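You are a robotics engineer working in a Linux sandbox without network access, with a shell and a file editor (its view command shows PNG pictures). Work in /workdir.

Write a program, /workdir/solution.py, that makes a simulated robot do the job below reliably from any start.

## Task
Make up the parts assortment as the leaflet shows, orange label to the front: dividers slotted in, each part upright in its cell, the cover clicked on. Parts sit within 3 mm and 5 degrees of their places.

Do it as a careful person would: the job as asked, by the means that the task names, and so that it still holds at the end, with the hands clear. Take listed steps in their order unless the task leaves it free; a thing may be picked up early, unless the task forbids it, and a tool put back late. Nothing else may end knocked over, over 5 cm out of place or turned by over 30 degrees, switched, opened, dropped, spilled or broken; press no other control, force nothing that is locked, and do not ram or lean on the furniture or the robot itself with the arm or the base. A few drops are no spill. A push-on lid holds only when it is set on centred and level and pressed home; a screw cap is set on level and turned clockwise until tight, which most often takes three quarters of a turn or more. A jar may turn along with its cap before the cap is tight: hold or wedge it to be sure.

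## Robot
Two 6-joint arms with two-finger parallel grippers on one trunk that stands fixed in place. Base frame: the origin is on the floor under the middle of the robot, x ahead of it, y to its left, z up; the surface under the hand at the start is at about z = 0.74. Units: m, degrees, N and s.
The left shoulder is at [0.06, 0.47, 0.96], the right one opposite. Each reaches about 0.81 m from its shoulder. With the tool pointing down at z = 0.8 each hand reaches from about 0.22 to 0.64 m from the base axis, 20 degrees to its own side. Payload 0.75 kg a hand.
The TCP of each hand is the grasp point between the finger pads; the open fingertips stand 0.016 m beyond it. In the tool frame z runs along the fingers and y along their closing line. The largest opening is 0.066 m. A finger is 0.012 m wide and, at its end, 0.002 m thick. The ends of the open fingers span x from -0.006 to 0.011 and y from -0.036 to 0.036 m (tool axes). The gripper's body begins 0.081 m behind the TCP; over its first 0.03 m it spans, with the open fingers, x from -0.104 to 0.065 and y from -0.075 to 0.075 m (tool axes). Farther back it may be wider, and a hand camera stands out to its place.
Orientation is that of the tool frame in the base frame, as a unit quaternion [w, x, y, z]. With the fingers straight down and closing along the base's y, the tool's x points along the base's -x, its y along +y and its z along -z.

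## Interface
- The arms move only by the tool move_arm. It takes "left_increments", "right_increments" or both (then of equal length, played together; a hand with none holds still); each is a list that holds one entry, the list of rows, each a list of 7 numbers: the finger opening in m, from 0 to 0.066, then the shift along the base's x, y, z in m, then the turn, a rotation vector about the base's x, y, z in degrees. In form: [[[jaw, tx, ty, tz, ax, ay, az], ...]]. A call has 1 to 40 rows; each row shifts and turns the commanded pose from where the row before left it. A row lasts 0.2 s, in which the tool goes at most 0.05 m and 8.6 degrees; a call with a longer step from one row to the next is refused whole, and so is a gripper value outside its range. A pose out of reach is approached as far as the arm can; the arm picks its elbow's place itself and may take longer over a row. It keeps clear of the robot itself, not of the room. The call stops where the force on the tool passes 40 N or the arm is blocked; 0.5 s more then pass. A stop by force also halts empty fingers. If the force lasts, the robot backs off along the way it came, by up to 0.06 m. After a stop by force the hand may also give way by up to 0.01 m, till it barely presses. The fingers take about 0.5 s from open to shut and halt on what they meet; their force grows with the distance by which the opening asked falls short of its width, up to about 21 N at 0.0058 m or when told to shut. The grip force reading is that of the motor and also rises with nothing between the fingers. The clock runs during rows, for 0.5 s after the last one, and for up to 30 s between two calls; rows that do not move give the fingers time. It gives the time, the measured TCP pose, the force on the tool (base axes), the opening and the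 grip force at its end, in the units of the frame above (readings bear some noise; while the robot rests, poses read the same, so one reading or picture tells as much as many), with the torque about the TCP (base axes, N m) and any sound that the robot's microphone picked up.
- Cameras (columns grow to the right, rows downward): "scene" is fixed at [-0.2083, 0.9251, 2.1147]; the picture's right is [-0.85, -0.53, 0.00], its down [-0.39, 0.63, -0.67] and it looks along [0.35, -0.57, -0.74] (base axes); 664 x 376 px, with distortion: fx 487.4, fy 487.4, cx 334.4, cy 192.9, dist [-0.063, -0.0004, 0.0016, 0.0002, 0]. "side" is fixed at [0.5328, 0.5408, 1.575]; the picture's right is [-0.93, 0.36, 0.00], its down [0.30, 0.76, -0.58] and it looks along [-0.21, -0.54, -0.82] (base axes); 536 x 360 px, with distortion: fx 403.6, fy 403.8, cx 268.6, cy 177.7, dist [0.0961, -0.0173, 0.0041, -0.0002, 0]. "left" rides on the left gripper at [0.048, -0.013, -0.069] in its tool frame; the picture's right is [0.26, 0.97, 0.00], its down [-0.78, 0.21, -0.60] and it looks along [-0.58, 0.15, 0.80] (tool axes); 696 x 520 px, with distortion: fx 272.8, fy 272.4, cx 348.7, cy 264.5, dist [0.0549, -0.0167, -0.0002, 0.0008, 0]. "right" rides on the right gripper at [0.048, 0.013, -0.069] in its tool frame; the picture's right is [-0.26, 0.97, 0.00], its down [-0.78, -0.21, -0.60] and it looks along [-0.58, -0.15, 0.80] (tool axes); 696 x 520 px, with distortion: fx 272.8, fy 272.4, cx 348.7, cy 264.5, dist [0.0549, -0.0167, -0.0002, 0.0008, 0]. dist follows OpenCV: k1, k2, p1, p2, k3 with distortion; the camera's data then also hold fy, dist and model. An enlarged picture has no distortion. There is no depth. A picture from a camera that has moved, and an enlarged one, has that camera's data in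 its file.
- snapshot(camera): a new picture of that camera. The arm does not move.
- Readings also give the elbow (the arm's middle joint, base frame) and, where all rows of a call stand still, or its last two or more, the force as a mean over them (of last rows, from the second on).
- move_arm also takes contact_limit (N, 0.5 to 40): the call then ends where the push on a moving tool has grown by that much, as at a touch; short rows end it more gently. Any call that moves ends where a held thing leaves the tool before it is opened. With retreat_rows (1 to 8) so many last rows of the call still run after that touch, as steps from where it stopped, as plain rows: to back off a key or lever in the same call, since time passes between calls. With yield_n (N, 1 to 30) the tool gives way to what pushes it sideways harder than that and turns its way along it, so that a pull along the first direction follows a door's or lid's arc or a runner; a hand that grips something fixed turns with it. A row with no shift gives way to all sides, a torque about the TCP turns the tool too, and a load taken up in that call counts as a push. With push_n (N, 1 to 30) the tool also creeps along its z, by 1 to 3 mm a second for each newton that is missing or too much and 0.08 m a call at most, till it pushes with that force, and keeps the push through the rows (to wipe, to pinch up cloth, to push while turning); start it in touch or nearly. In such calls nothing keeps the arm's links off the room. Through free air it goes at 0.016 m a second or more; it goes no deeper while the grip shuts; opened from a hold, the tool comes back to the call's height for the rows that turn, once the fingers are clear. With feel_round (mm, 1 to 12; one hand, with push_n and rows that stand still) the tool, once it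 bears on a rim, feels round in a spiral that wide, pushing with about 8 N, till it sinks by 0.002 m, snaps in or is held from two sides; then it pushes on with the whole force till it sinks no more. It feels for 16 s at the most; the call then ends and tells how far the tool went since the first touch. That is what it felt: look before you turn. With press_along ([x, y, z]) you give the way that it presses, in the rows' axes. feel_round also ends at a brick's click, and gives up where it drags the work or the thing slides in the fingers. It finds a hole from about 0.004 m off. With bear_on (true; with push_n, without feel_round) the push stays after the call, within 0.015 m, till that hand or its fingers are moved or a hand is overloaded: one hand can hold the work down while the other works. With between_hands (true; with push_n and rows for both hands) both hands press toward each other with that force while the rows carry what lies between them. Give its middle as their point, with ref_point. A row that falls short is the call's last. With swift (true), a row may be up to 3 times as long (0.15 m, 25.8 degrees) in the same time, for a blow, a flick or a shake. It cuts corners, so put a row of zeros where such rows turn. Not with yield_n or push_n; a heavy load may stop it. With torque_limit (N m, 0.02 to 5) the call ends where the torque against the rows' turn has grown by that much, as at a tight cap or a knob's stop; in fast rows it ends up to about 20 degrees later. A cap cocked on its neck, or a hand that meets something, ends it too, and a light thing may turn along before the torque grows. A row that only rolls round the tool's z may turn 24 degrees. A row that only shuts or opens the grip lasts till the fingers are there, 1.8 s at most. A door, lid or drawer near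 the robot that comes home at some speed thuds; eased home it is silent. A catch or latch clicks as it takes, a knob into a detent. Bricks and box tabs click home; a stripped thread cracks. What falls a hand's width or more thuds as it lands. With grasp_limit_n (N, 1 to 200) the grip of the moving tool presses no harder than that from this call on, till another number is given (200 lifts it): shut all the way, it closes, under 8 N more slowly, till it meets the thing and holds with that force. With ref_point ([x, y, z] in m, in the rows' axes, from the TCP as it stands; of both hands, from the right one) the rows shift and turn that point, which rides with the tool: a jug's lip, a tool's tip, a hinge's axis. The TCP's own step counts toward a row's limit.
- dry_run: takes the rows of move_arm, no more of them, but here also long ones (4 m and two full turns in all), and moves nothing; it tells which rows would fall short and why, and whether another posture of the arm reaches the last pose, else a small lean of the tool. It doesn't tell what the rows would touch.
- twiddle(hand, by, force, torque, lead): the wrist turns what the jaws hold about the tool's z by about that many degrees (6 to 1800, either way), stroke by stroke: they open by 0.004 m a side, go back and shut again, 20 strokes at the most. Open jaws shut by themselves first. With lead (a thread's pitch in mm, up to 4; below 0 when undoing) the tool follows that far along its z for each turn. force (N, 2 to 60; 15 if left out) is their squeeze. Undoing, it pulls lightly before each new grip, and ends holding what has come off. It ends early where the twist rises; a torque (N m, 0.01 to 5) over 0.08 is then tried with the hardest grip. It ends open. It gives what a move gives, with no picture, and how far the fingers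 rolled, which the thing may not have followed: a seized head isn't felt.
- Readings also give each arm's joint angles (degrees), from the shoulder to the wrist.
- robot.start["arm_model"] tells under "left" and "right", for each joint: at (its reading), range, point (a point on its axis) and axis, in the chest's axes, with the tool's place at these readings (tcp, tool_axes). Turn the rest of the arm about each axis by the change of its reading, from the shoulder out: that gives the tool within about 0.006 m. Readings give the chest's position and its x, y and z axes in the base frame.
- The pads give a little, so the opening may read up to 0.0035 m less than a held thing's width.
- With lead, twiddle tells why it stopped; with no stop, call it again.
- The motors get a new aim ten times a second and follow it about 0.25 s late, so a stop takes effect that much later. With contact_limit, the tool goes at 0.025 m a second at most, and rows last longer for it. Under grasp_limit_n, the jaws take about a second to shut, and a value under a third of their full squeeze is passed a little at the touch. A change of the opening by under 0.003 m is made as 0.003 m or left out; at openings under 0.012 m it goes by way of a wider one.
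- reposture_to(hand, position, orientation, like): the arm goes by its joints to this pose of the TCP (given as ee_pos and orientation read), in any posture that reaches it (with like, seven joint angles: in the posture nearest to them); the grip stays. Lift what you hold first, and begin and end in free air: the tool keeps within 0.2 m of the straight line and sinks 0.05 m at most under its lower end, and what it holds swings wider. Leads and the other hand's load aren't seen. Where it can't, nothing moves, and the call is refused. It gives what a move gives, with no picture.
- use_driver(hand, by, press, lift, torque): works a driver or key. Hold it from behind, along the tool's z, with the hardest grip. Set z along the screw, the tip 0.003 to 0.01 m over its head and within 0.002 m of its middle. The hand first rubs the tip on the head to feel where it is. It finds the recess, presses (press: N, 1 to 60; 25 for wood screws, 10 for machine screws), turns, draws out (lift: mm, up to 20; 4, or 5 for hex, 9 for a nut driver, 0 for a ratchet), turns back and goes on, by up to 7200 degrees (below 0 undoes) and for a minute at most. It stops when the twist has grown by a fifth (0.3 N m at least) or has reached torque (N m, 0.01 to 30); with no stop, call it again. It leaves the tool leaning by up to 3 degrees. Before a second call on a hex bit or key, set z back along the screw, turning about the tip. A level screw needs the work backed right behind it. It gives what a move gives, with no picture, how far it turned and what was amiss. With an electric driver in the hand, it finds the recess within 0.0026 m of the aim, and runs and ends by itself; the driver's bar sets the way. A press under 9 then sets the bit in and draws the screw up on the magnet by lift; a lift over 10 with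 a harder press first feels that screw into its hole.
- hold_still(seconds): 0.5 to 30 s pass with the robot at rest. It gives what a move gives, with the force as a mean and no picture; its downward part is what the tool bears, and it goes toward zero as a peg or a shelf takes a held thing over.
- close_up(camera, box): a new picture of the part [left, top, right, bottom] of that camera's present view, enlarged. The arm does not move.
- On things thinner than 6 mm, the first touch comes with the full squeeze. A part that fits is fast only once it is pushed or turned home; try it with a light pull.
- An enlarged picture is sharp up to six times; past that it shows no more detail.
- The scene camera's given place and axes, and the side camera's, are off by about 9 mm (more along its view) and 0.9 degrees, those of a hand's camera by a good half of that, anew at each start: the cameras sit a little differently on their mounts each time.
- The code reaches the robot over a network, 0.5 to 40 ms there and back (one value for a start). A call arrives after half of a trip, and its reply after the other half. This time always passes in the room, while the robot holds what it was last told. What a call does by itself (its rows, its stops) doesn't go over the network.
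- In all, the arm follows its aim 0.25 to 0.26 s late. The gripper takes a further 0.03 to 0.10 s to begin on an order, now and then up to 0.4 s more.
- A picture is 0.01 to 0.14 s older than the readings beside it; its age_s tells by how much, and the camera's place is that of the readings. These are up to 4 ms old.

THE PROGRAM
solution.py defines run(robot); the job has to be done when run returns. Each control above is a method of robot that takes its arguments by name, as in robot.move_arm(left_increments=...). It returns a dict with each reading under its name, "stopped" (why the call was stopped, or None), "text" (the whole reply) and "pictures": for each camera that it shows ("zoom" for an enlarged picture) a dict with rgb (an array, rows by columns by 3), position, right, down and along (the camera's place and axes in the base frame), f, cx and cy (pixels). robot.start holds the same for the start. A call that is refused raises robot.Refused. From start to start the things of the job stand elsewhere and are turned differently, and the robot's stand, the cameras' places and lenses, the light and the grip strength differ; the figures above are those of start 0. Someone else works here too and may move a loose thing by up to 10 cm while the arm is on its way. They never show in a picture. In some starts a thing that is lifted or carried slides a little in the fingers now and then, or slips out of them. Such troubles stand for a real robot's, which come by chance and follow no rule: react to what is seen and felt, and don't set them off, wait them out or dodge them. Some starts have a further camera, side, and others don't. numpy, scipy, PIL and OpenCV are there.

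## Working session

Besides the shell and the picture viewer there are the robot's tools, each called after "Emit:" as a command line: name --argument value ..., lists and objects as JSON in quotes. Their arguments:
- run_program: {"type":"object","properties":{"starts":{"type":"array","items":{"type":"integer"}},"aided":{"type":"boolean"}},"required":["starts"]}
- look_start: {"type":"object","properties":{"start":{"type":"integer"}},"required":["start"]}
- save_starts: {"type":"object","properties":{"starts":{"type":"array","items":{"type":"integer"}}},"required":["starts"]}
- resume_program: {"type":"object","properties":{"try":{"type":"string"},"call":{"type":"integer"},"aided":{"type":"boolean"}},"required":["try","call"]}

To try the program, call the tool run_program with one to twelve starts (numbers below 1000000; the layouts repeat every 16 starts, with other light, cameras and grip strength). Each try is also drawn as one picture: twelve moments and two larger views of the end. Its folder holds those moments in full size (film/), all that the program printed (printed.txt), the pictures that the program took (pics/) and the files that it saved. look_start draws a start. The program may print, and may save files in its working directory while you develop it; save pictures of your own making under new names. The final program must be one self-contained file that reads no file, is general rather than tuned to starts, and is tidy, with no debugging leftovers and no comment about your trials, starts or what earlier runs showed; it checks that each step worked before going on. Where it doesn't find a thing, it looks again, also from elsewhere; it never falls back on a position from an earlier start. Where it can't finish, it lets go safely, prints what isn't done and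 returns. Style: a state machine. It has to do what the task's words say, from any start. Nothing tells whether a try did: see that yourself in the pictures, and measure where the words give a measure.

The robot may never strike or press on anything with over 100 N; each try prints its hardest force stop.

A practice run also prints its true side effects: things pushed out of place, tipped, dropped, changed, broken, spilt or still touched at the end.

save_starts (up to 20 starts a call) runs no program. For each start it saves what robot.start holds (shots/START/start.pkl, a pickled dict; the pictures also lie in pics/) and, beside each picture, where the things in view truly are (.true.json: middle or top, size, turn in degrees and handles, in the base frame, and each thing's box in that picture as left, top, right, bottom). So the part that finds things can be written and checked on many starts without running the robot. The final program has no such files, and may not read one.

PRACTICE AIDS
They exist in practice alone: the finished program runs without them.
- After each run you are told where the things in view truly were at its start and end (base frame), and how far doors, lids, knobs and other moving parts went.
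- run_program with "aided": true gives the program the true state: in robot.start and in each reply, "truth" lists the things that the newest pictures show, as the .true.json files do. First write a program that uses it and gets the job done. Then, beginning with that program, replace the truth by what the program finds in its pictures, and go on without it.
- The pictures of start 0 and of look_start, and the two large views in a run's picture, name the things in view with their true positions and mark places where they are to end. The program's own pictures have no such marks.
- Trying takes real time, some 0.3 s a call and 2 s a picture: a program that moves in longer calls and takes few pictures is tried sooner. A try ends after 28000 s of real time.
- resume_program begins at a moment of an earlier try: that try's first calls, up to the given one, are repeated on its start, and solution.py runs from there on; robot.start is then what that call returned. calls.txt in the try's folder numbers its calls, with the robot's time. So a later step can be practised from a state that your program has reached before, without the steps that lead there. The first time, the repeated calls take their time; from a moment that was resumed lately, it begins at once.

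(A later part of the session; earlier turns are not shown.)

```bash
cd /workdir && wc -l src/*.py && cat build.sh && cat src/10_geometry.py
```

```text
  242 src/10_geometry.py
  158 src/20_models.py
  228 src/30_vision.py
   78 src/35_search.py
  110 src/40_arm.py
  219 src/50_hand.py
  203 src/60_bench.py
  157 src/70_eyes.py
  414 src/80_job.py
 1809 total
#!/bin/sh
cd /workdir; cat src/*.py > main.py
"""Makes up the parts assortment: case, dividers, nine parts, cover.

Every thing is modelled as a few coloured convex solids. The hand cameras measure poses by fitting the
edges of these models, which also corrects the arms' own readings. A state machine works through the
leaflet's steps and looks at the result of each one before it goes on.
Units are metres and degrees; the solids are written in millimetres.
"""
import collections
import functools
import itertools

import cv2
import numpy as np
from scipy import ndimage
from scipy.linalg import block_diag
from scipy.spatial import ConvexHull, cKDTree
from scipy.spatial.transform import Rotation

TABLE_Z = 0.74
UP = np.array([0.0, 0.0, 1.0])


# ---------------------------------------------------------------------------------------------- poses

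def pose(position=(0, 0, 0), rotation=None):
    T = np.eye(4)
    T[:3, 3] = position
    if rotation is not None:
        T[:3, :3] = rotation
    return T


def turn(axis, degrees):
    """Rotation matrix about the axis 0, 1 or 2."""
    c, s = np.cos(np.radians(degrees)), np.sin(np.radians(degrees))
    i, j = (axis + 1) % 3, (axis + 2) % 3
    R = np.eye(3)
    R[i, i], R[i, j], R[j, i], R[j, j] = c, -s, s, c
    return R


def tool_axes(yaw, pitch):
    """Fingers down, leaning by pitch so that they point towards the direction yaw."""
    return turn(2, yaw) @ turn(1, 180 - pitch)


def inverse(T):
    return pose(-T[:3, :3].T @ T[:3, 3], T[:3, :3].T)


def apply(T, points):
    return np.asarray(points) @ T[:3, :3].T + T[:3, 3]


def rotation_vector(R):
    return Rotation.from_matrix(R).as_rotvec(degrees=True)


def rotation_matrix(vector):
    return Rotation.from_rotvec(vector, degrees=True).as_matrix()


def wrap(angle, period=360.0):
    return (angle + period / 2) % period - period / 2


def yaw_of(T):
    return np.degrees(np.arctan2(T[1, 0] - T[0, 1], T[0, 0] + T[1, 1]))


def tilt_of(T):
    return np.degrees(np.arccos(np.clip(T[2, 2], -1, 1)))


def standing(x, y, yaw=0.0, z=TABLE_Z):
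    return pose((x, y, z), turn(2, yaw))


def shifted(T, offset):
    return pose(offset) @ T


def lifted(T, height):
    return shifted(T, height * UP)


def moved(T, twist):
    """T shifted by twist[:3] and turned about its own origin by twist[3:] (radians), in outer axes."""
    return pose(T[:3, 3] + twist[:3], rotation_matrix(np.degrees(twist[3:])) @ T[:3, :3])


def twist_between(A, B):
    return np.r_[B[:3, 3] - A[:3, 3], np.radians(rotation_vector(B[:3, :3] @ A[:3, :3].T))]


def blend(A, B, share):
    return moved(A, share * twist_between(A, B))


def spread(shift=0.0, tilt=0.0, slide=0.0, spin=0.0):
    """Covariance of a twist: shift (m) and tilt (degrees) on all axes, more slide and spin on the table."""
    flat, about_z = np.hypot(shift, slide), np.hypot(tilt, spin)
    return np.diag(np.r_[flat, flat, shift, np.radians([tilt, tilt, about_z])] ** 2)


def spread_in(T, shifts, turns):
    """Covariance of a twist with these deviations along and about the axes of T."""
    axes = block_diag(T[:3, :3], T[:3, :3])
    return axes @ np.diag(np.r_[shifts, np.radians(turns)] ** 2) @ axes.T


def distance(A, B):
    """How far two poses are apart, seen from above."""
    return np.linalg.norm(A[:2, 3] - B[:2, 3])


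def near(across, upward, lever=0.0):
    """A test of whether a twist is small; its turn about z counts as a shift at the end of the lever."""
    return lambda miss: np.linalg.norm(miss[:2]) + lever * abs(miss[5]) < across and abs(miss[2]) < upward


def unit(v):
    return v / np.maximum(np.linalg.norm(v, axis=-1, keepdims=True), 1e-12)


# --------------------------------------------------------------------------------------------- solids

def block(x0, x1, y0, y1, z0, z1):
    return np.array(list(itertools.product((x0, x1), (y0, y1), (z0, z1))), float)


def prism(outline, half_thickness):
    """An outline in x and z, drawn out along y."""
    return np.array([(x, y, z) for x, z in outline for y in (-half_thickness, half_thickness)], float)


def lathe(*profile, sides=24, at=(0, 0)):
    """A convex solid of revolution through the (radius, height) pairs."""
    a = np.arange(sides) * 2 * np.pi / sides
    return np.array([(at[0] + r * np.cos(t), at[1] + r * np.sin(t), z) for r, z in profile for t in a])


def disc(radius, z0, z1, **options):
    return lathe((radius, z0), (radius, z1), **options)


def capped(radius, z0, z1, rounding):
    """A cylinder whose upper edge is rounded."""
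    arc = np.radians([0, 30, 60, 90])
    return lathe((radius, z0), *zip(radius - rounding * (1 - np.cos(arc)), z1 - rounding * (1 - np.sin(arc))))


def bar(x, y, z0, z1, rounding):
    """A block of half sizes x and y whose upright and upper edges are rounded."""
    corner = capped(rounding, z0, z1, rounding)[::2]
    corner = corner[(corner[:, :2] > -1e-9).all(axis=1)] + (x - rounding, y - rounding, 0)
    return np.unique(np.concatenate([corner * (i, j, 1) for i in (-1, 1) for j in (-1, 1)]).round(6), axis=0)


class Shape:
    """Coloured convex solids, with their faces and edges.

    Any face of a shiny shape may be the brighter one. The first `clear` solids show no edges.
    """

    def __init__(self, solids, shiny=False, clear=0):
        points, planes, edges, faces, self.first, self.solid = [], [], [], [], [], []
        for number, (corners, _) in enumerate(solids):
            hull = ConvexHull(corners)
            same = np.abs(hull.equations[:, None] - hull.equations).max(axis=2) < 1e-5
            kept, face = np.unique(same.argmax(axis=1), return_inverse=True)
            for i, triangle in enumerate(hull.simplices):
                for k, j in enumerate(hull.neighbors[i]):
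                    if i < j and face[i] != face[j] and number >= clear:
                        edges.append(np.delete(triangle, k) + len(points))
                        faces.append((face[i] + len(planes), face[j] + len(planes)))
            self.first.append(len(planes))
            self.solid += [number] * len(kept)
            planes += list(hull.equations[kept])
            points += list(corners)
        self.points = np.array(points) / 1000
        self.normals, self.offsets = np.array(planes)[:, :3], np.array(planes)[:, 3] / 1000
        self.edges, self.faces, self.solid = np.array(edges), np.array(faces), np.array(self.solid)
        self.crease = np.sum(self.normals[self.faces[:, 0]] * self.normals[self.faces[:, 1]], axis=1) < 0.8
        self.colours = np.array([colour for _, colour in solids], float)
        self.shiny = shiny
        self.low, self.high = self.points.min(axis=0), self.points.max(axis=0)
        self.middle = (self.low + self.high) / 2
        self.radius = np.linalg.norm(self.points - self.middle, axis=1).max()

    def cast(self, origin, rays):
        """Distance to the first face that each unit ray meets (inf for none), and that face."""
        depth, face = np.full(len(rays), np.inf), np.zeros(len(rays), int)
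        towards = self.middle - origin
        near = np.flatnonzero(towards @ towards - (rays @ towards) ** 2 < self.radius ** 2)
        if len(near):
            slope = (rays[near] @ self.normals.T).astype(np.float32)
            slope[slope == 0] = 1e-9
            t = -(self.normals @ origin + self.offsets).astype(np.float32) / slope
            entries = np.where(slope < 0, t, -np.inf)
            enter = np.maximum.reduceat(entries, self.first, axis=1)
            leave = np.minimum.reduceat(np.where(slope > 0, t, np.inf), self.first, axis=1)
            enter[(enter > leave) | (enter < 0)] = np.inf
            depth[near] = enter.min(axis=1)
            face[near] = np.where(self.solid == enter.argmin(axis=1)[:, None], entries, -np.inf).argmax(axis=1)
        return depth, face

    def from_above(self, rotation, step, margin=0.0):
        """A grid round the turned shape's middle: its uppermost points (NaN beside the shape) and their colours."""
        middle = rotation @ self.middle
        reach = np.abs(self.points @ rotation.T - middle).max(axis=0) + margin
        axes = [step * np.arange(-int(r / step), int(r / step) + 1) for r in reach[:2]]
        grid, eye = middle + np.stack(np.meshgrid(*axes, 0, indexing="ij"), axis=-1)[:, :, 0], middle + 10 * UP
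        rays = unit(grid - eye).reshape(-1, 3)
        depth, face = self.cast(eye @ rotation, rays @ rotation)
        points = eye + np.where(np.isfinite(depth), depth, np.nan)[:, None] * rays
        return points.reshape(grid.shape), self.colours[self.solid[face]].reshape(grid.shape)

    def cloud(self):
        """Points on the edges and upper faces, for collision tests."""
        start, end = self.points[self.edges].transpose(1, 0, 2)
        counts = (np.linalg.norm(end - start, axis=1) / 0.003).astype(int) + 2
        top = self.from_above(np.eye(3), 0.005)[0]
        points = np.concatenate([np.linspace(*line) for line in zip(start, end, counts)] + [top[np.isfinite(top[..., 0])]])
        return points[np.unique(np.rint(points / 0.003), axis=0, return_index=True)[1]]

    def clearance(self, points):
        """A lower bound of each point's distance from the solids, below zero inside."""
        return np.maximum.reduceat(points @ self.normals.T + self.offsets, self.first, axis=1).min(axis=1)

    def edge_points(self, eye, spacing):
        """Points and directions along the creases and outlines that face the eye, and which are on creases."""
        front = (self.normals @ eye + self.offsets > 0)[self.faces]
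        shown = np.flatnonzero((front[:, 0] != front[:, 1]) | (self.crease & front[:, 0]))
        start, end = self.points[self.edges[shown]].transpose(1, 0, 2)
        lengths = np.linalg.norm(end - start, axis=1)
        ends = np.cumsum(lengths)
        marks = np.arange(spacing / 2, ends[-1], spacing)
        which = np.searchsorted(ends, marks)
        along = unit(end - start)[which]
        return end[which] - (ends[which] - marks)[:, None] * along, along, self.crease[shown[which]]
```

```bash
cd /workdir && cat src/20_models.py && cat src/00*.py
```

```text
# --------------------------------------------------------------------------------------------- things

TABLE_BLUE, MIRROR = (100, 130, 170), (170, 225, 300)
GREY, WHITE, STEEL, DARK, BLACK = (190, 192, 192), (225, 230, 235), (205, 210, 215), (60, 60, 58), (38, 38, 40)
ORANGE, WOOD = (220, 120, 50), (195, 170, 118)
FLOOR, LEDGE, RIM = 0.004, 0.014, 0.024
PAD, PITCHES = np.array([0.002, 0.0, 0.008]), (0, 7, 14, 21, 28, 35, 42, 49, 56)
INNER, WALL, OUTER, SLOT = (81.0, 75.0), (83.6, 77.6), (88.4, 82.4), (27.5, 25.5)


def case_solids():
    """The long axis is x, and the label is on the side that faces -y."""
    solids = [block(-INNER[0], INNER[0], -INNER[1], INNER[1], 2.5, 4)]
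    rib = [(1.8, 4), (1.8, 21), (3.3, 24), (5, 24), (5, 4)]
    for quarter in range(4):
        a, b = quarter % 2, 1 - quarter % 2
        pieces = [block(-OUTER[a], OUTER[a], WALL[b], OUTER[b], 2.5, 14), block(-WALL[a], WALL[a], INNER[b], WALL[b], 2.5, 24)]
        for slot, side in itertools.product((-SLOT[a], SLOT[a]), (-1, 1)):
            pieces.append(prism([(slot + side * x, z) for x, z in rib], 1.5) + (0, INNER[b] - 1.5, 0))
        solids += [piece @ turn(2, 90 * quarter).T for piece in pieces]
    return [(solid, GREY) for solid in solids]


def divider_solids(white):
    """White dividers are notched from above, orange ones from below."""
    end, a, b = INNER[not white] - 0.5, SLOT[not white] - 1.9, SLOT[not white] + 1.9
    mouth, neck, back = (20, 18, 0) if white else (0, 2, 20)
    middle = [(side * x, z) for side in (-1, 1) for x, z in ((a, back), (a, neck), (a - 1.3, mouth))]
    bridge = [(a, back), (b, back), (b, 10), (a, 10)]
    wing = [(b, back), (b, neck), (b + 1.3, mouth), (end - 2, 20), (end, 18), (end, 2), (end - 2, 0)]
    outlines = [middle] + [[(side * x, z) for x, z in outline] for outline in (bridge, wing) for side in (-1, 1)]
    return [(prism(outline, 1.6), WHITE if white else ORANGE) for outline in outlines]


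def capacitor_solids(body, seal, height):
    terminals = [(disc(2.8, height + z0, height + z1, sides=10, at=(x, 0)), colour)
                 for x in (-7, 7) for z0, z1, colour in ((0, 3.2, (110, 110, 100)), (3.2, 3.7, STEEL))]
    return body + [(disc(seal, height - 1, height + 0.2), DARK)] + terminals


def heat_sink_solids():
    fins = [(block(x - 0.93, x + 0.93, -18, 18, z0, z1), colour) for x in np.linspace(-17.1, 17.1, 7)
            for z0, z1, colour in ((4.6, 34.8, (126, 88, 34)), (34.8, 35, (205, 170, 48)))]
    return [(block(-18, 18, -18, 18, 0, 4.6), (120, 85, 25))] + fins


def cover_solids():
    """The clear hood, in the colour that it gives to the table, and the handle."""
    handle = bar(35, 7.05, 51, 71, 2.9)
    return [(block(-87.5, 87.5, -81.5, 81.5, 0, 51), (117, 133, 155)),
            (handle[handle[:, 2] < 69.6], (150, 160, 175)), (handle[handle[:, 2] > 69.4], (186, 194, 200))]


def finger_solids(opening):
    """Both fingers in the tool frame."""
    tip, root = block(-2.7, 7.2, 0.2, 1.9, 16.3, 16.3), block(-27.2, 22.7, 6.6, 28.8, -55, -55)
    finger, knuckle = np.concatenate([tip[::2], root[::2]]), block(0, 26, 5, 27.5, -61, -43.5)
    return [((solid + (0, 500 * opening, 0)) * (1, side, 1), (5, 5, 5)) for solid in (finger, knuckle) for side in (1, -1)]


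@functools.lru_cache(maxsize=64)
def gripper_shape(opening):
    """The fingers, the camera and the gripper's body in the tool frame."""
    housing = [block(-32, 26, -75, 75, -81, -55), block(36, 65, -26, 26, -81, -57), block(-110, 65, -75, 75, -160, -81)]
    return Shape(finger_solids(opening) + [(solid, BLACK) for solid in housing])


def placed_solids(solids, T):
    return [(corners @ T[:3, :3].T + 1000 * T[:3, 3], colour) for corners, colour in solids]


class Thing:
    """A thing of the job: how it looks, how it is gripped, where it belongs and what is known of it.

    `period` is the turn that leaves it looking the same (0: any). Each of the `holds` is a point for the pads,
    the direction of the tool, the width there and how askew that is. `seat` is its pose in the case. `T` is its
    pose as last seen, and `base` is the case or the stand if it rests on one of them. The first `clear` solids
    hide nothing.
    """

    def __init__(self, name, kind, solids, period, holds=(), seat=None, clear=0, shiny=False):
        self.name, self.kind, self.solids, self.period, self.seat = name, kind, solids, period, seat
        self.shape = Shape(solids, shiny, clear)
        self.opaque = Shape(solids[clear:]) if clear else self.shape
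        self.turns = np.array([standing(0, 0, yaw, 0) for yaw in range(0, 360, period or 15)])
        grips = [(pose(np.divide(point, 1000), tool_axes(yaw + flip, pitch)) @ pose(-PAD), width / 1000,
                  (pitch / 30) ** 2 + abs(skew) / 3) for point, yaw, width, skew in holds for flip in (0, 180) for pitch in PITCHES]
        self.grips, self.widths, self.costs = map(np.array, zip(*grips)) if grips else ((), (), ())
        self.T, self.base, self.found, self.seated, self.tries = standing(0, 0), None, False, False, 0
        self.placing = None  # the plan by which it was set into the case

    @property
    def middle(self):
        return apply(self.T, self.shape.middle)


def part(name, column, row, height, widths, solids, period=0, shiny=False):
    """Columns count from the left and rows from the back, with the label at the front."""
    seat = standing((column - 1) * SLOT[0] / 500, (1 - row) * SLOT[1] / 500, z=FLOOR)
    if np.isscalar(widths):
        holds = [((0, 0, height), yaw, widths, 0) for yaw in range(0, 180, 15)]
    else:
        holds = [((0, 0, height), yaw + skew, width + abs(skew) / 3, skew) for yaw, width in widths.items() for skew in range(-24, 25, 12)]
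    return Thing(name, "part", solids, period, holds, seat, shiny=shiny)


def divider(white, side):
    seat = standing(0, side * SLOT[1] / 1000, 0, FLOOR) if white else standing(side * SLOT[0] / 1000, 0, 90, FLOOR)
    return Thing("white divider" if white else "orange divider", "divider", divider_solids(white), 180, [((0, 0, 18), 0, 3, 0)], seat)


def empty_case():
    holds = [((x, side * (INNER[1] + 1.3), 22.5), 0, 2.5, 0) for x in (-55, 0, 55) for side in (-1, 1)]
    holds += [((side * (INNER[0] + 1.3), y, 22.5), 90, 2.5, 0) for y in (-51, 0, 51) for side in (-1, 1)]
    case = Thing("case", "case", case_solids(), 180, holds)
    case.opaque = Shape(case.solids[1:])  # the floor must not hide the feet of what stands on it
    return case


def leaflet():
    """The things that go into the case, in the leaflet's order."""
    dividers = [divider(white, side) for white in (True, False) for side in (1, -1)]
    parts = [
        part("yellow transformer", 2, 0, 31, {0: 36, 90: 41}, period=180, solids=[
            (bar(13.9, 18, 1.8, 36.6, 2), (250, 225, 70)), (block(-20.5, 20.5, -7.9, 7.9, 0, 35.7), (80, 100, 130)),
            (block(-20.5, 20.5, -7.9, 7.9, 35.7, 36), (127, 128, 130))]),
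        part("red spool", 1, 0, 30, 38, [
            (disc(19, 0, 3.1), BLACK), (disc(17.2, 3.1, 32.9), (235, 42, 42)), (disc(19, 32.9, 36), (218, 55, 50)),
            (disc(5, 35, 36.2, sides=16), DARK)]),
        part("silver capacitor", 0, 0, 33, 35, period=180, solids=capacitor_solids(
            [(disc(17.5, 0, 42.4), MIRROR), (capped(17.5, 42.3, 43.9, 1.5), STEEL)], 14.7, 43.9)),
        part("pink capacitor", 2, 1, 29, 33, period=180, solids=capacitor_solids(
            [(capped(16.6, 0, 38.3, 1.5), (235, 105, 165))], 13.5, 38.3)),
        part("copper choke", 1, 1, 26, 34, [
            (disc(17.5, 0, 4.5), DARK), (disc(16.85, 4.5, 33.4), (134, 76, 44)), (disc(16.85, 33.4, 33.7), (200, 110, 42)),
            (disc(9.9, 33.7, 36.3), (102, 102, 102))]),
        part("green lamp", 0, 1, 28, 34, [
            (disc(16.1, 0, 19.8), BLACK), (disc(17.25, 19.8, 23.8), MIRROR), (disc(17.25, 23.8, 24.1), STEEL),
            (capped(16.1, 24.1, 42.3, 5.7), (40, 198, 75))]),
        part("gold heat sink", 0, 2, 30.5, {0: 36, 90: 36}, heat_sink_solids(), period=180, shiny=True),
        part("cream rheostat", 1, 2, 24, 38, [
            (capped(19.15, 0, 30, 1.6), (235, 224, 186)), (disc(5.3, 30, 35.8), (205, 170, 60)),
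            (disc(2.9, 35.8, 45.6, sides=12), (190, 190, 190))]),
        part("black knob", 2, 2, 26, 31, [
            (lathe((20.1, 0), (20.1, 1.7), (19.1, 3), (15.7, 6)), BLACK), (capped(15.7, 1.7, 33.8, 1), BLACK),
            (disc(11.2, 33, 34.1), (172, 168, 160))])]
    cover = Thing("cover", "cover", cover_solids(), 180, [((0, 0, 63.5), 0, 14, 0)], standing(0, 0, z=LEDGE),
                  clear=1, shiny=True)
    return dividers + parts + [cover]


GROOVES = [standing(0, y, z=0.004) for y in (-0.0495, -0.0165, 0.0165, 0.0495)]
STAND = [(block(-45.1, 45.1, -62.1, 62.1, 0, 11), WOOD)]
LABEL = Shape([(block(-48, 48, -OUTER[1] - 0.2, -OUTER[1], 3.5, 13), ORANGE)])
CASE = Shape(case_solids())
DECK = Shape([(block(-200, 168, -600, 600, 770, 836), DARK)])  # the plate on which the arms standcat: 'src/00*.py': No such file or directory
```

```bash
cd /workdir && cat src/30_vision.py src/35_search.py
```

```text
# --------------------------------------------------------------------------------------------- vision

def opponent(rgb):
    """Log brightness and two log colour ratios: differences of these ignore exposure and colour cast."""
    mix = np.float32([[0.25, 0.25, 0.25], [0.7, 0, -0.7], [-0.5, 1, -0.5]])
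    return np.log(np.asarray(rgb, np.float32) + 20) @ mix.T


def trace(bodies, eye, rays):
    """Depth, expected colour and body number (-1: the table) along rays from the eye."""
    depth = np.where(rays[:, 2] < -1e-3, (TABLE_Z - eye[2]) / np.minimum(rays[:, 2], -1e-3), 9.0)
    colour, owner = np.tile(np.float64(TABLE_BLUE), (len(rays), 1)), np.full(len(rays), -1)
    for number, (shape, T) in enumerate(bodies):
        reach, face = shape.cast(apply(inverse(T), eye), rays @ T[:3, :3])
        hit = reach < np.where(owner < 0, np.inf, depth)
        light = 0.5 + 0.5 * np.clip(shape.normals[face[hit]] @ T[2, :3], 0, 1)
        depth[hit], owner[hit] = reach[hit], number
        colour[hit] = shape.colours[shape.solid[face[hit]]] * light[:, None]
    return depth, colour, owner


class View:
    """A picture without distortion and the pose of its camera (x right, y down, z along)."""

    def __init__(self, picture, camera=None):
        self.focal = np.array([picture["f"], picture.get("fy", picture["f"])], float)
        self.centre = np.array([picture["cx"], picture["cy"]], float)
        self.rgb, self.border = np.ascontiguousarray(picture["rgb"]), 4
        if picture.get("dist") is not None:
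            K = np.array([[self.focal[0], 0, self.centre[0]], [0, self.focal[1], self.centre[1]], [0, 0, 1]])
            maps = cv2.initUndistortRectifyMap(K, np.array(picture["dist"], float), None, K, self.rgb.shape[1::-1], cv2.CV_32FC1)
            self.rgb = cv2.remap(self.rgb, *maps, cv2.INTER_LINEAR, borderMode=cv2.BORDER_REPLICATE)
            self.border = 16
        axes = np.array([picture["right"], picture["down"], picture["along"]], float).T
        self.camera = pose(picture["position"], Rotation.from_matrix(axes).as_matrix()) if camera is None else camera
        self.size = np.array(self.rgb.shape[1::-1])
        self.tones = opponent(cv2.GaussianBlur(self.rgb.astype(np.float32), (0, 0), 0.8))

    def tints(self):
        """The tones as they would be if the table had its usual colour."""
        tones = self.tones[::4, ::4].reshape(-1, 3)
        table = tones[(tones[:, 1] < -0.12) & (tones[:, 0] > 3)]
        return self.tones - (np.median(table, axis=0) - opponent(TABLE_BLUE) if len(table) > 200 else 0)

    def hidden(self):
        """A mask of what the fingers hide."""
        mask, (shape, tool) = np.zeros(self.size[::-1], np.uint8), self.fingers
        for corners in apply(tool, shape.points).reshape(-1, 8, 3):
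            cv2.fillConvexPoly(mask, cv2.convexHull(np.clip(self.pixels(corners), -3e4, 3e4).astype(np.int32)), 255)
        return cv2.dilate(mask, np.ones((7, 7)))

    @property
    def eye(self):
        return self.camera[:3, 3]

    def pixels(self, points):
        local = apply(inverse(self.camera), points)
        return local[..., :2] / np.maximum(local[..., 2:], 1e-4) * self.focal + self.centre

    def rays(self, pixels):
        flat = (np.asarray(pixels, float) - self.centre) / self.focal
        return unit(np.concatenate([flat, np.ones_like(flat[..., :1])], axis=-1) @ self.camera[:3, :3].T)

    def on_plane(self, pixels, z):
        rays = self.rays(pixels)
        return self.eye + rays * (z - self.eye[2]) / np.minimum(rays[..., 2:], -1e-3)

    def shows(self, pixels):
        return np.all((pixels >= self.border) & (pixels < self.size - self.border), axis=-1)

    def sample(self, pixels, image=None):
        """Interpolated values at an array (rows, columns, 2) of pixels."""
        image = self.tones if image is None else image
        return cv2.remap(image, pixels.astype(np.float32), None, cv2.INTER_LINEAR, borderMode=cv2.BORDER_REPLICATE)


class Outline:
    """The edges of a shape that a view should show, with the colour step expected across each."""

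    def __init__(self, view, shape, T, others, count):
        eye = apply(inverse(T), view.eye)
        scale = view.focal[0] / np.linalg.norm(eye - shape.middle)
        local, along, crease = shape.edge_points(eye, 5 / scale)
        points = apply(T, local)
        pixels = view.pixels(points)
        index = np.flatnonzero(view.shows(pixels))
        index = index[np.linspace(0, len(index) - 1, min(len(index), 3 * count)).astype(int)]
        points, pixels = points[index], pixels[index]
        tangent = unit(view.pixels(points + 1e-4 * along[index] @ T[:3, :3].T) - pixels)
        normal = tangent[:, ::-1] * (1, -1)
        rays = view.rays(np.concatenate([pixels + 0.7 * normal, pixels - 0.7 * normal]))
        depth, colour, owner = (a.reshape(2, len(index), *a.shape[1:])
                                for a in trace([(shape, T)] + others, view.eye, rays))
        step = opponent(colour[0]) - opponent(colour[1])
        reach = np.linalg.norm(points - view.eye, axis=1)
        front = np.where(depth[0] < depth[1], owner[0], owner[1])
        slack = np.where(crease[index], 0.0006, 0.006) + 3 / scale
        keep = (np.abs(depth - reach).min(axis=0) < slack) & (depth.min(axis=0) > reach - slack) & (front <= 0)
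        keep &= np.linalg.norm(step, axis=1) > 0.12
        step[:, 0] -= np.clip(0.85 * step[:, 0], -0.35, 0.35)  # shadows make small steps in brightness unsure
        two_way = shape.shiny & (owner == 0).all(axis=0)
        step[two_way] = (1, 0, 0)
        self.view, self.T, self.two_way = view, T, two_way[keep]
        self.points, self.pixels, self.normal, self.step = points[keep], pixels[keep], normal[keep], unit(step[keep])

    def jacobian(self):
        """Pixels that each point moves across its edge for a unit twist of the shape."""
        axes = self.view.camera[:3, :3]
        local = (self.points - self.view.eye) @ axes
        gain = self.normal * self.view.focal / local[:, 2:]
        push = np.c_[gain, -np.sum(gain * local[:, :2], axis=1) / local[:, 2]] @ axes.T
        return np.c_[push, np.cross(self.points - self.T[:3, 3], push)]

    def candidates(self, reach):
        """Offsets and strengths of the best matching edges within reach pixels of each point."""
        offsets = np.arange(-reach - 2, reach + 3)
        line = self.pixels[:, None] + offsets[:, None] * self.normal[:, None]
        aside = 1.5 * (self.normal[:, ::-1] * (1, -1))[:, None]
        profile = sum(self.view.sample(line + k * aside) for k in (-1, 0, 1)) / 3
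        slope = (profile[:, 2:] - profile[:, :-2]) / 2
        match = np.einsum("ijk,ik->ij", slope, self.step)
        match[self.two_way] = np.abs(match[self.two_way])
        left, middle, right = match[:, :-2], match[:, 1:-1], match[:, 2:]
        likeness = middle / (np.linalg.norm(slope[:, 1:-1], axis=2) + 1e-6)
        strength = np.tanh((middle / 0.03) ** 2) * np.clip(2 * likeness, 0, 1) * (middle > left) * (middle >= right)
        place = offsets[2:-2] + np.clip(0.5 * (left - right) / np.minimum(left - 2 * middle + right, -1e-9), -1, 1)
        best = np.argsort(-strength * (1 + 0.2 * np.tanh(middle / 0.1)), axis=1)[:, :2 + reach // 12]
        return np.take_along_axis(place, best, 1), np.take_along_axis(strength, best, 1)

    def best_shifts(self, reach, most):
        """The shifts in the picture, within reach pixels, at which the outline as a whole matches best."""
        stride = max(2.0, reach / 22)
        smooth = cv2.GaussianBlur(self.view.tones, (0, 0), 0.8 * stride)
        slopes = np.dstack([np.gradient(smooth, axis=1), np.gradient(smooth, axis=0)]) * stride
        steps = np.arange(-reach, reach + 1e-6, stride)
        shifts = np.stack(np.meshgrid(steps, steps), axis=-1)
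        few = slice(None, None, max(1, len(self.pixels) // 150))
        where = np.rint(self.pixels[few, None] + shifts.reshape(-1, 2)).astype(int)
        inside = self.view.shows(where)
        where *= inside[..., None]
        wanted = (self.normal[few, :, None] * self.step[few, None]).reshape(-1, 6).astype(np.float32)
        match = np.einsum("ijk,ik->ij", slopes[where[..., 1], where[..., 0]], wanted)
        match[self.two_way[few]] = np.abs(match[self.two_way[few]])
        score = (np.tanh(match / 0.08) * inside).mean(axis=0).reshape(shifts.shape[:2])
        peaks = score == ndimage.maximum_filter(score, 5)
        order = np.argsort(-score[peaks])[:most]
        return shifts[peaks][order][score[peaks][order] >= 0.6 * score.max()]


class Fit:
    """The pose of a shape that best explains the edges in views taken from one place.

    The guess may be wrong by a twist of covariance `spread`. `score` is the share of the expected edges
    that were found, `weight` the inverse covariance of the measured pose.
    """

    def __init__(self, views, shape, guess, spread, others=(), enough=0.85):
        self.views, self.shape, self.guess, self.others = views, shape, guess, list(others)
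        self.root = np.linalg.cholesky(spread + 1e-10 * np.eye(6))
        self.random = np.random.default_rng(0)
        self.T, self.score, self.weight, self.points = guess, 0.0, np.zeros((6, 6)), 0
        starts = self.starts(spread)
        for start, reach in starts + [(None, 22), (None, 14)] * bool(starts):
            T, score, weight, points = self.refine(self.T if start is None else start, reach)
            if score > self.score:
                self.T, self.score, self.weight, self.points = T, score, weight, points
            if score > enough:
                break

    def starts(self, spread):
        """Poses to refine, with how many pixels their edges may be off: the guess, shifted to its best matches."""
        outline = Outline(self.views[0], self.shape, self.guess, self.others, 200)
        if len(outline.points) < 15:
            return []
        view, middle, J = outline.view, outline.points.mean(axis=0), outline.jacobian()
        motion = np.c_[np.eye(3), -np.cross(np.eye(3), middle - self.guess[:3, 3])]
        gain = (view.pixels(middle + 1e-4 * np.eye(3)) - view.pixels(middle)).T / 1e-4 @ motion
        scatter = gain @ spread @ gain.T
        far = min(2.5 * np.sqrt(np.linalg.eigvalsh(scatter)[-1]), 0.45 * view.size[1])
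        follow = spread @ gain.T @ np.linalg.inv(scatter + np.eye(2))
        rest = spread if far < 12 else spread - follow @ gain @ spread
        reach = int(np.clip(3.5 * np.sqrt(np.sum(J @ rest * J) / len(J)), 10, 48))
        if far < 12:
            return [(self.guess, reach)]
        starts = []
        for shift in outline.best_shifts(far, 3):
            T = self.guess
            for _ in range(3):
                seen = view.pixels(apply(T @ inverse(self.guess), middle)) - view.pixels(middle)
                T = moved(T, follow @ (shift - seen))
            starts.append((T, reach))
        return starts

    def refine(self, T, reach):
        for stage in [r for r in (reach, reach * 2 // 3, reach // 3) if r > 7] + [7, 4]:
            outlines = [Outline(view, self.shape, T, self.others, 200 if stage > 7 else 500) for view in self.views]
            outlines = [outline for outline in outlines if len(outline.points)]
            if sum(len(outline.points) for outline in outlines) < 15:
                return T, 0.0, None, 0
            jacobian = np.concatenate([outline.jacobian() for outline in outlines])
            place, strength = map(np.concatenate, zip(*(outline.candidates(stage) for outline in outlines)))
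            twist, found = self.align(T, jacobian, place, strength, stage)
            T = moved(T, twist)
        return T, found.mean(), min(1.0, 60 / len(found)) * (jacobian.T * found) @ jacobian, len(found)

    def align(self, T, jacobian, place, strength, reach):
        """The twist that puts most points on a candidate edge, annealed from many random beginnings."""
        J, tries = jacobian @ self.root, 1 if reach <= 4 else 2 * reach
        so_far = np.linalg.solve(self.root, twist_between(self.guess, T))
        scatter = np.linalg.inv(J.T @ J / len(J) / (0.25 * reach) ** 2 + np.eye(6))
        u = self.random.standard_normal((tries, 6)) @ np.linalg.cholesky(scatter).T
        u[0] = 0
        finest = max(0.8, reach / 20)
        products = (J[:, :, None] * J[:, None]).reshape(-1, 36)
        for width in np.geomspace(0.3 * reach, finest, 8):
            miss = (place - (u @ J.T)[..., None]).astype(np.float32)
            pull = strength * np.exp(-0.5 * (miss / np.float32(width)) ** 2)
            pull *= strength.max(axis=1)[:, None] / (pull.sum(axis=2, keepdims=True) + 0.1)
            trust = min(1.0, 60 / len(J)) / max(width / 2, 1.0) ** 2
            normal = trust * (pull.sum(axis=2) @ products).reshape(-1, 6, 6) + np.eye(6)
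            u = u + np.linalg.solve(normal, (trust * (pull * miss).sum(axis=2) @ J - u - so_far)[..., None])[..., 0]
        found = (strength * np.exp(-0.5 * ((place - (u @ J.T)[..., None]) / (2 * finest)) ** 2)).max(axis=2)
        best = np.argmax(found.mean(axis=1) - 0.004 * np.sum((u + so_far) ** 2, axis=1))
        return self.root @ u[best], found[best]


def likeness(seen, wanted):
    """How well tones match, from 0 to 1. Hue counts most, as shadow and glare change brightness and saturation."""
    miss, vivid = seen - wanted, np.linalg.norm(wanted[..., 1:], axis=-1)
    paler = np.sum(miss[..., 1:] * unit(wanted[..., 1:]), axis=-1) ** 2
    hue = np.sum(miss[..., 1:] ** 2, axis=-1) - paler
    return np.exp(-0.5 * (miss[..., 0] ** 2 / 0.4 ** 2 + paler / (0.15 + 0.4 * vivid) ** 2 + hue / (0.15 + 0.05 * vivid) ** 2))


def blueness(tones):
    """How much tones look like the table's, in light or in shadow."""
    return np.clip(-tones[..., 1] / 0.15 - 0.3, 0, 1) * np.clip(2 - np.abs(tones[..., 2]) / 0.15, 0, 1)


def haziness(tones, _):
    """How much tones look like the table's, seen through the cover."""
    return np.clip(2 - np.abs(tones[..., 1] + 0.175) / 0.055, 0, 1)


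def colour_match(view, shape, T, others=(), judge=likeness):
    """The share of the shape's visible surface that has the expected colour, and the share that is visible."""
    corners = np.clip(view.pixels(apply(T, shape.points)), -view.size / 2, 1.5 * view.size)
    pixels = np.stack(np.meshgrid(*np.linspace(corners.min(axis=0), corners.max(axis=0), 40).T), axis=-1)
    rays = view.rays(pixels.reshape(-1, 2))
    whole = np.isfinite(shape.cast(apply(inverse(T), view.eye), rays @ T[:3, :3])[0])
    _, colour, owner = trace([(shape, T), *others], view.eye, rays)
    seen = (owner == 0) & view.shows(pixels).ravel()
    if not seen.any():
        return 0.0, 0.0
    match = judge(view.sample(pixels, view.tints).reshape(-1, 3)[seen], opponent(colour[seen]))
    glaring = view.sample(pixels, view.rgb).reshape(-1, 3)[seen].min(axis=1) > 235
    match[glaring & (colour[seen].min(axis=1) > 150)] = 0.9
    return match.mean(), seen.sum() / max(whole.sum(), 1)


def suggestions(view, shape, attitudes, area, most=3):
    """Where in the area (x0, x1, y0, y1) the shape's colours are seen with the table round them.

    The attitudes are the poses to try. Returns pairs of a score and a pose, the best first.
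    """
    step = 0.003 if shape.radius < 0.06 else 0.005
    xy = np.stack(np.meshgrid(np.arange(*area[:2], step), np.arange(*area[2:], step), indexing="ij"), axis=-1)

    @functools.cache
    def plan(height):
        """The picture's tones as seen from above on a plane at this height, and where they are known."""
        pixels = view.pixels(np.dstack([xy, np.full(xy.shape[:2], height)]))
        return view.sample(pixels, view.tints), view.shows(pixels) & (view.sample(pixels, view.hidden) == 0)

    @functools.cache
    def matches(height, colour=None):
        """A map of how well the picture matches a colour, or else the table."""
        tones, shown = plan(height)
        return np.where(shown, likeness(tones, opponent(colour)) if colour else blueness(tones), 0.25).astype(np.float32)

    def mean_over(mask, image):
        return cv2.filter2D(image, -1, np.float32(mask / mask.sum()), borderType=cv2.BORDER_CONSTANT)

    found = []
    for attitude in attitudes:
        points, colours = shape.from_above(attitude[:3, :3], step, margin=0.014)
        on = np.isfinite(points[..., 2])
        height, gap = round(attitude[2, 3] + np.median(points[on, 2]), 3), ndimage.distance_transform_edt(~on) * step
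        patches = [(on & (colours == colour).all(axis=2), tuple(colour)) for colour in np.unique(colours[on], axis=0)]
        logs = [np.log(0.05 + mean_over(mask, matches(height, colour))) for mask, colour in patches]
        ring, usual = (gap > 0.004) & (gap < 0.013), opponent(colours[on]).mean(axis=0) - opponent(TABLE_BLUE)
        contrast = (mean_over(on, plan(height)[0]) - mean_over(ring, plan(height)[0])) @ usual / (usual @ usual)
        score = np.exp(np.average(logs, axis=0, weights=[mask.sum() for mask, _ in patches]))
        score *= (0.3 + 0.7 * mean_over(ring, matches(height))) * np.clip(0.45 + 1.5 * contrast, 0, 1)
        peaks = np.argwhere((score == ndimage.maximum_filter(score, 9)) & (score > 0.25))
        middle = apply(attitude, shape.middle)[:2]
        found += [(score[i, j], shifted(attitude, np.r_[xy[i, j] - middle, 0])) for i, j in peaks]
    best = []
    for score, T in sorted(found, key=lambda pair: -pair[0]):
        if len(best) < most and all(np.linalg.norm(apply(T, shape.middle) - apply(B, shape.middle)) > 0.03 for _, B in best):
            best.append((score, T))
    return best
```

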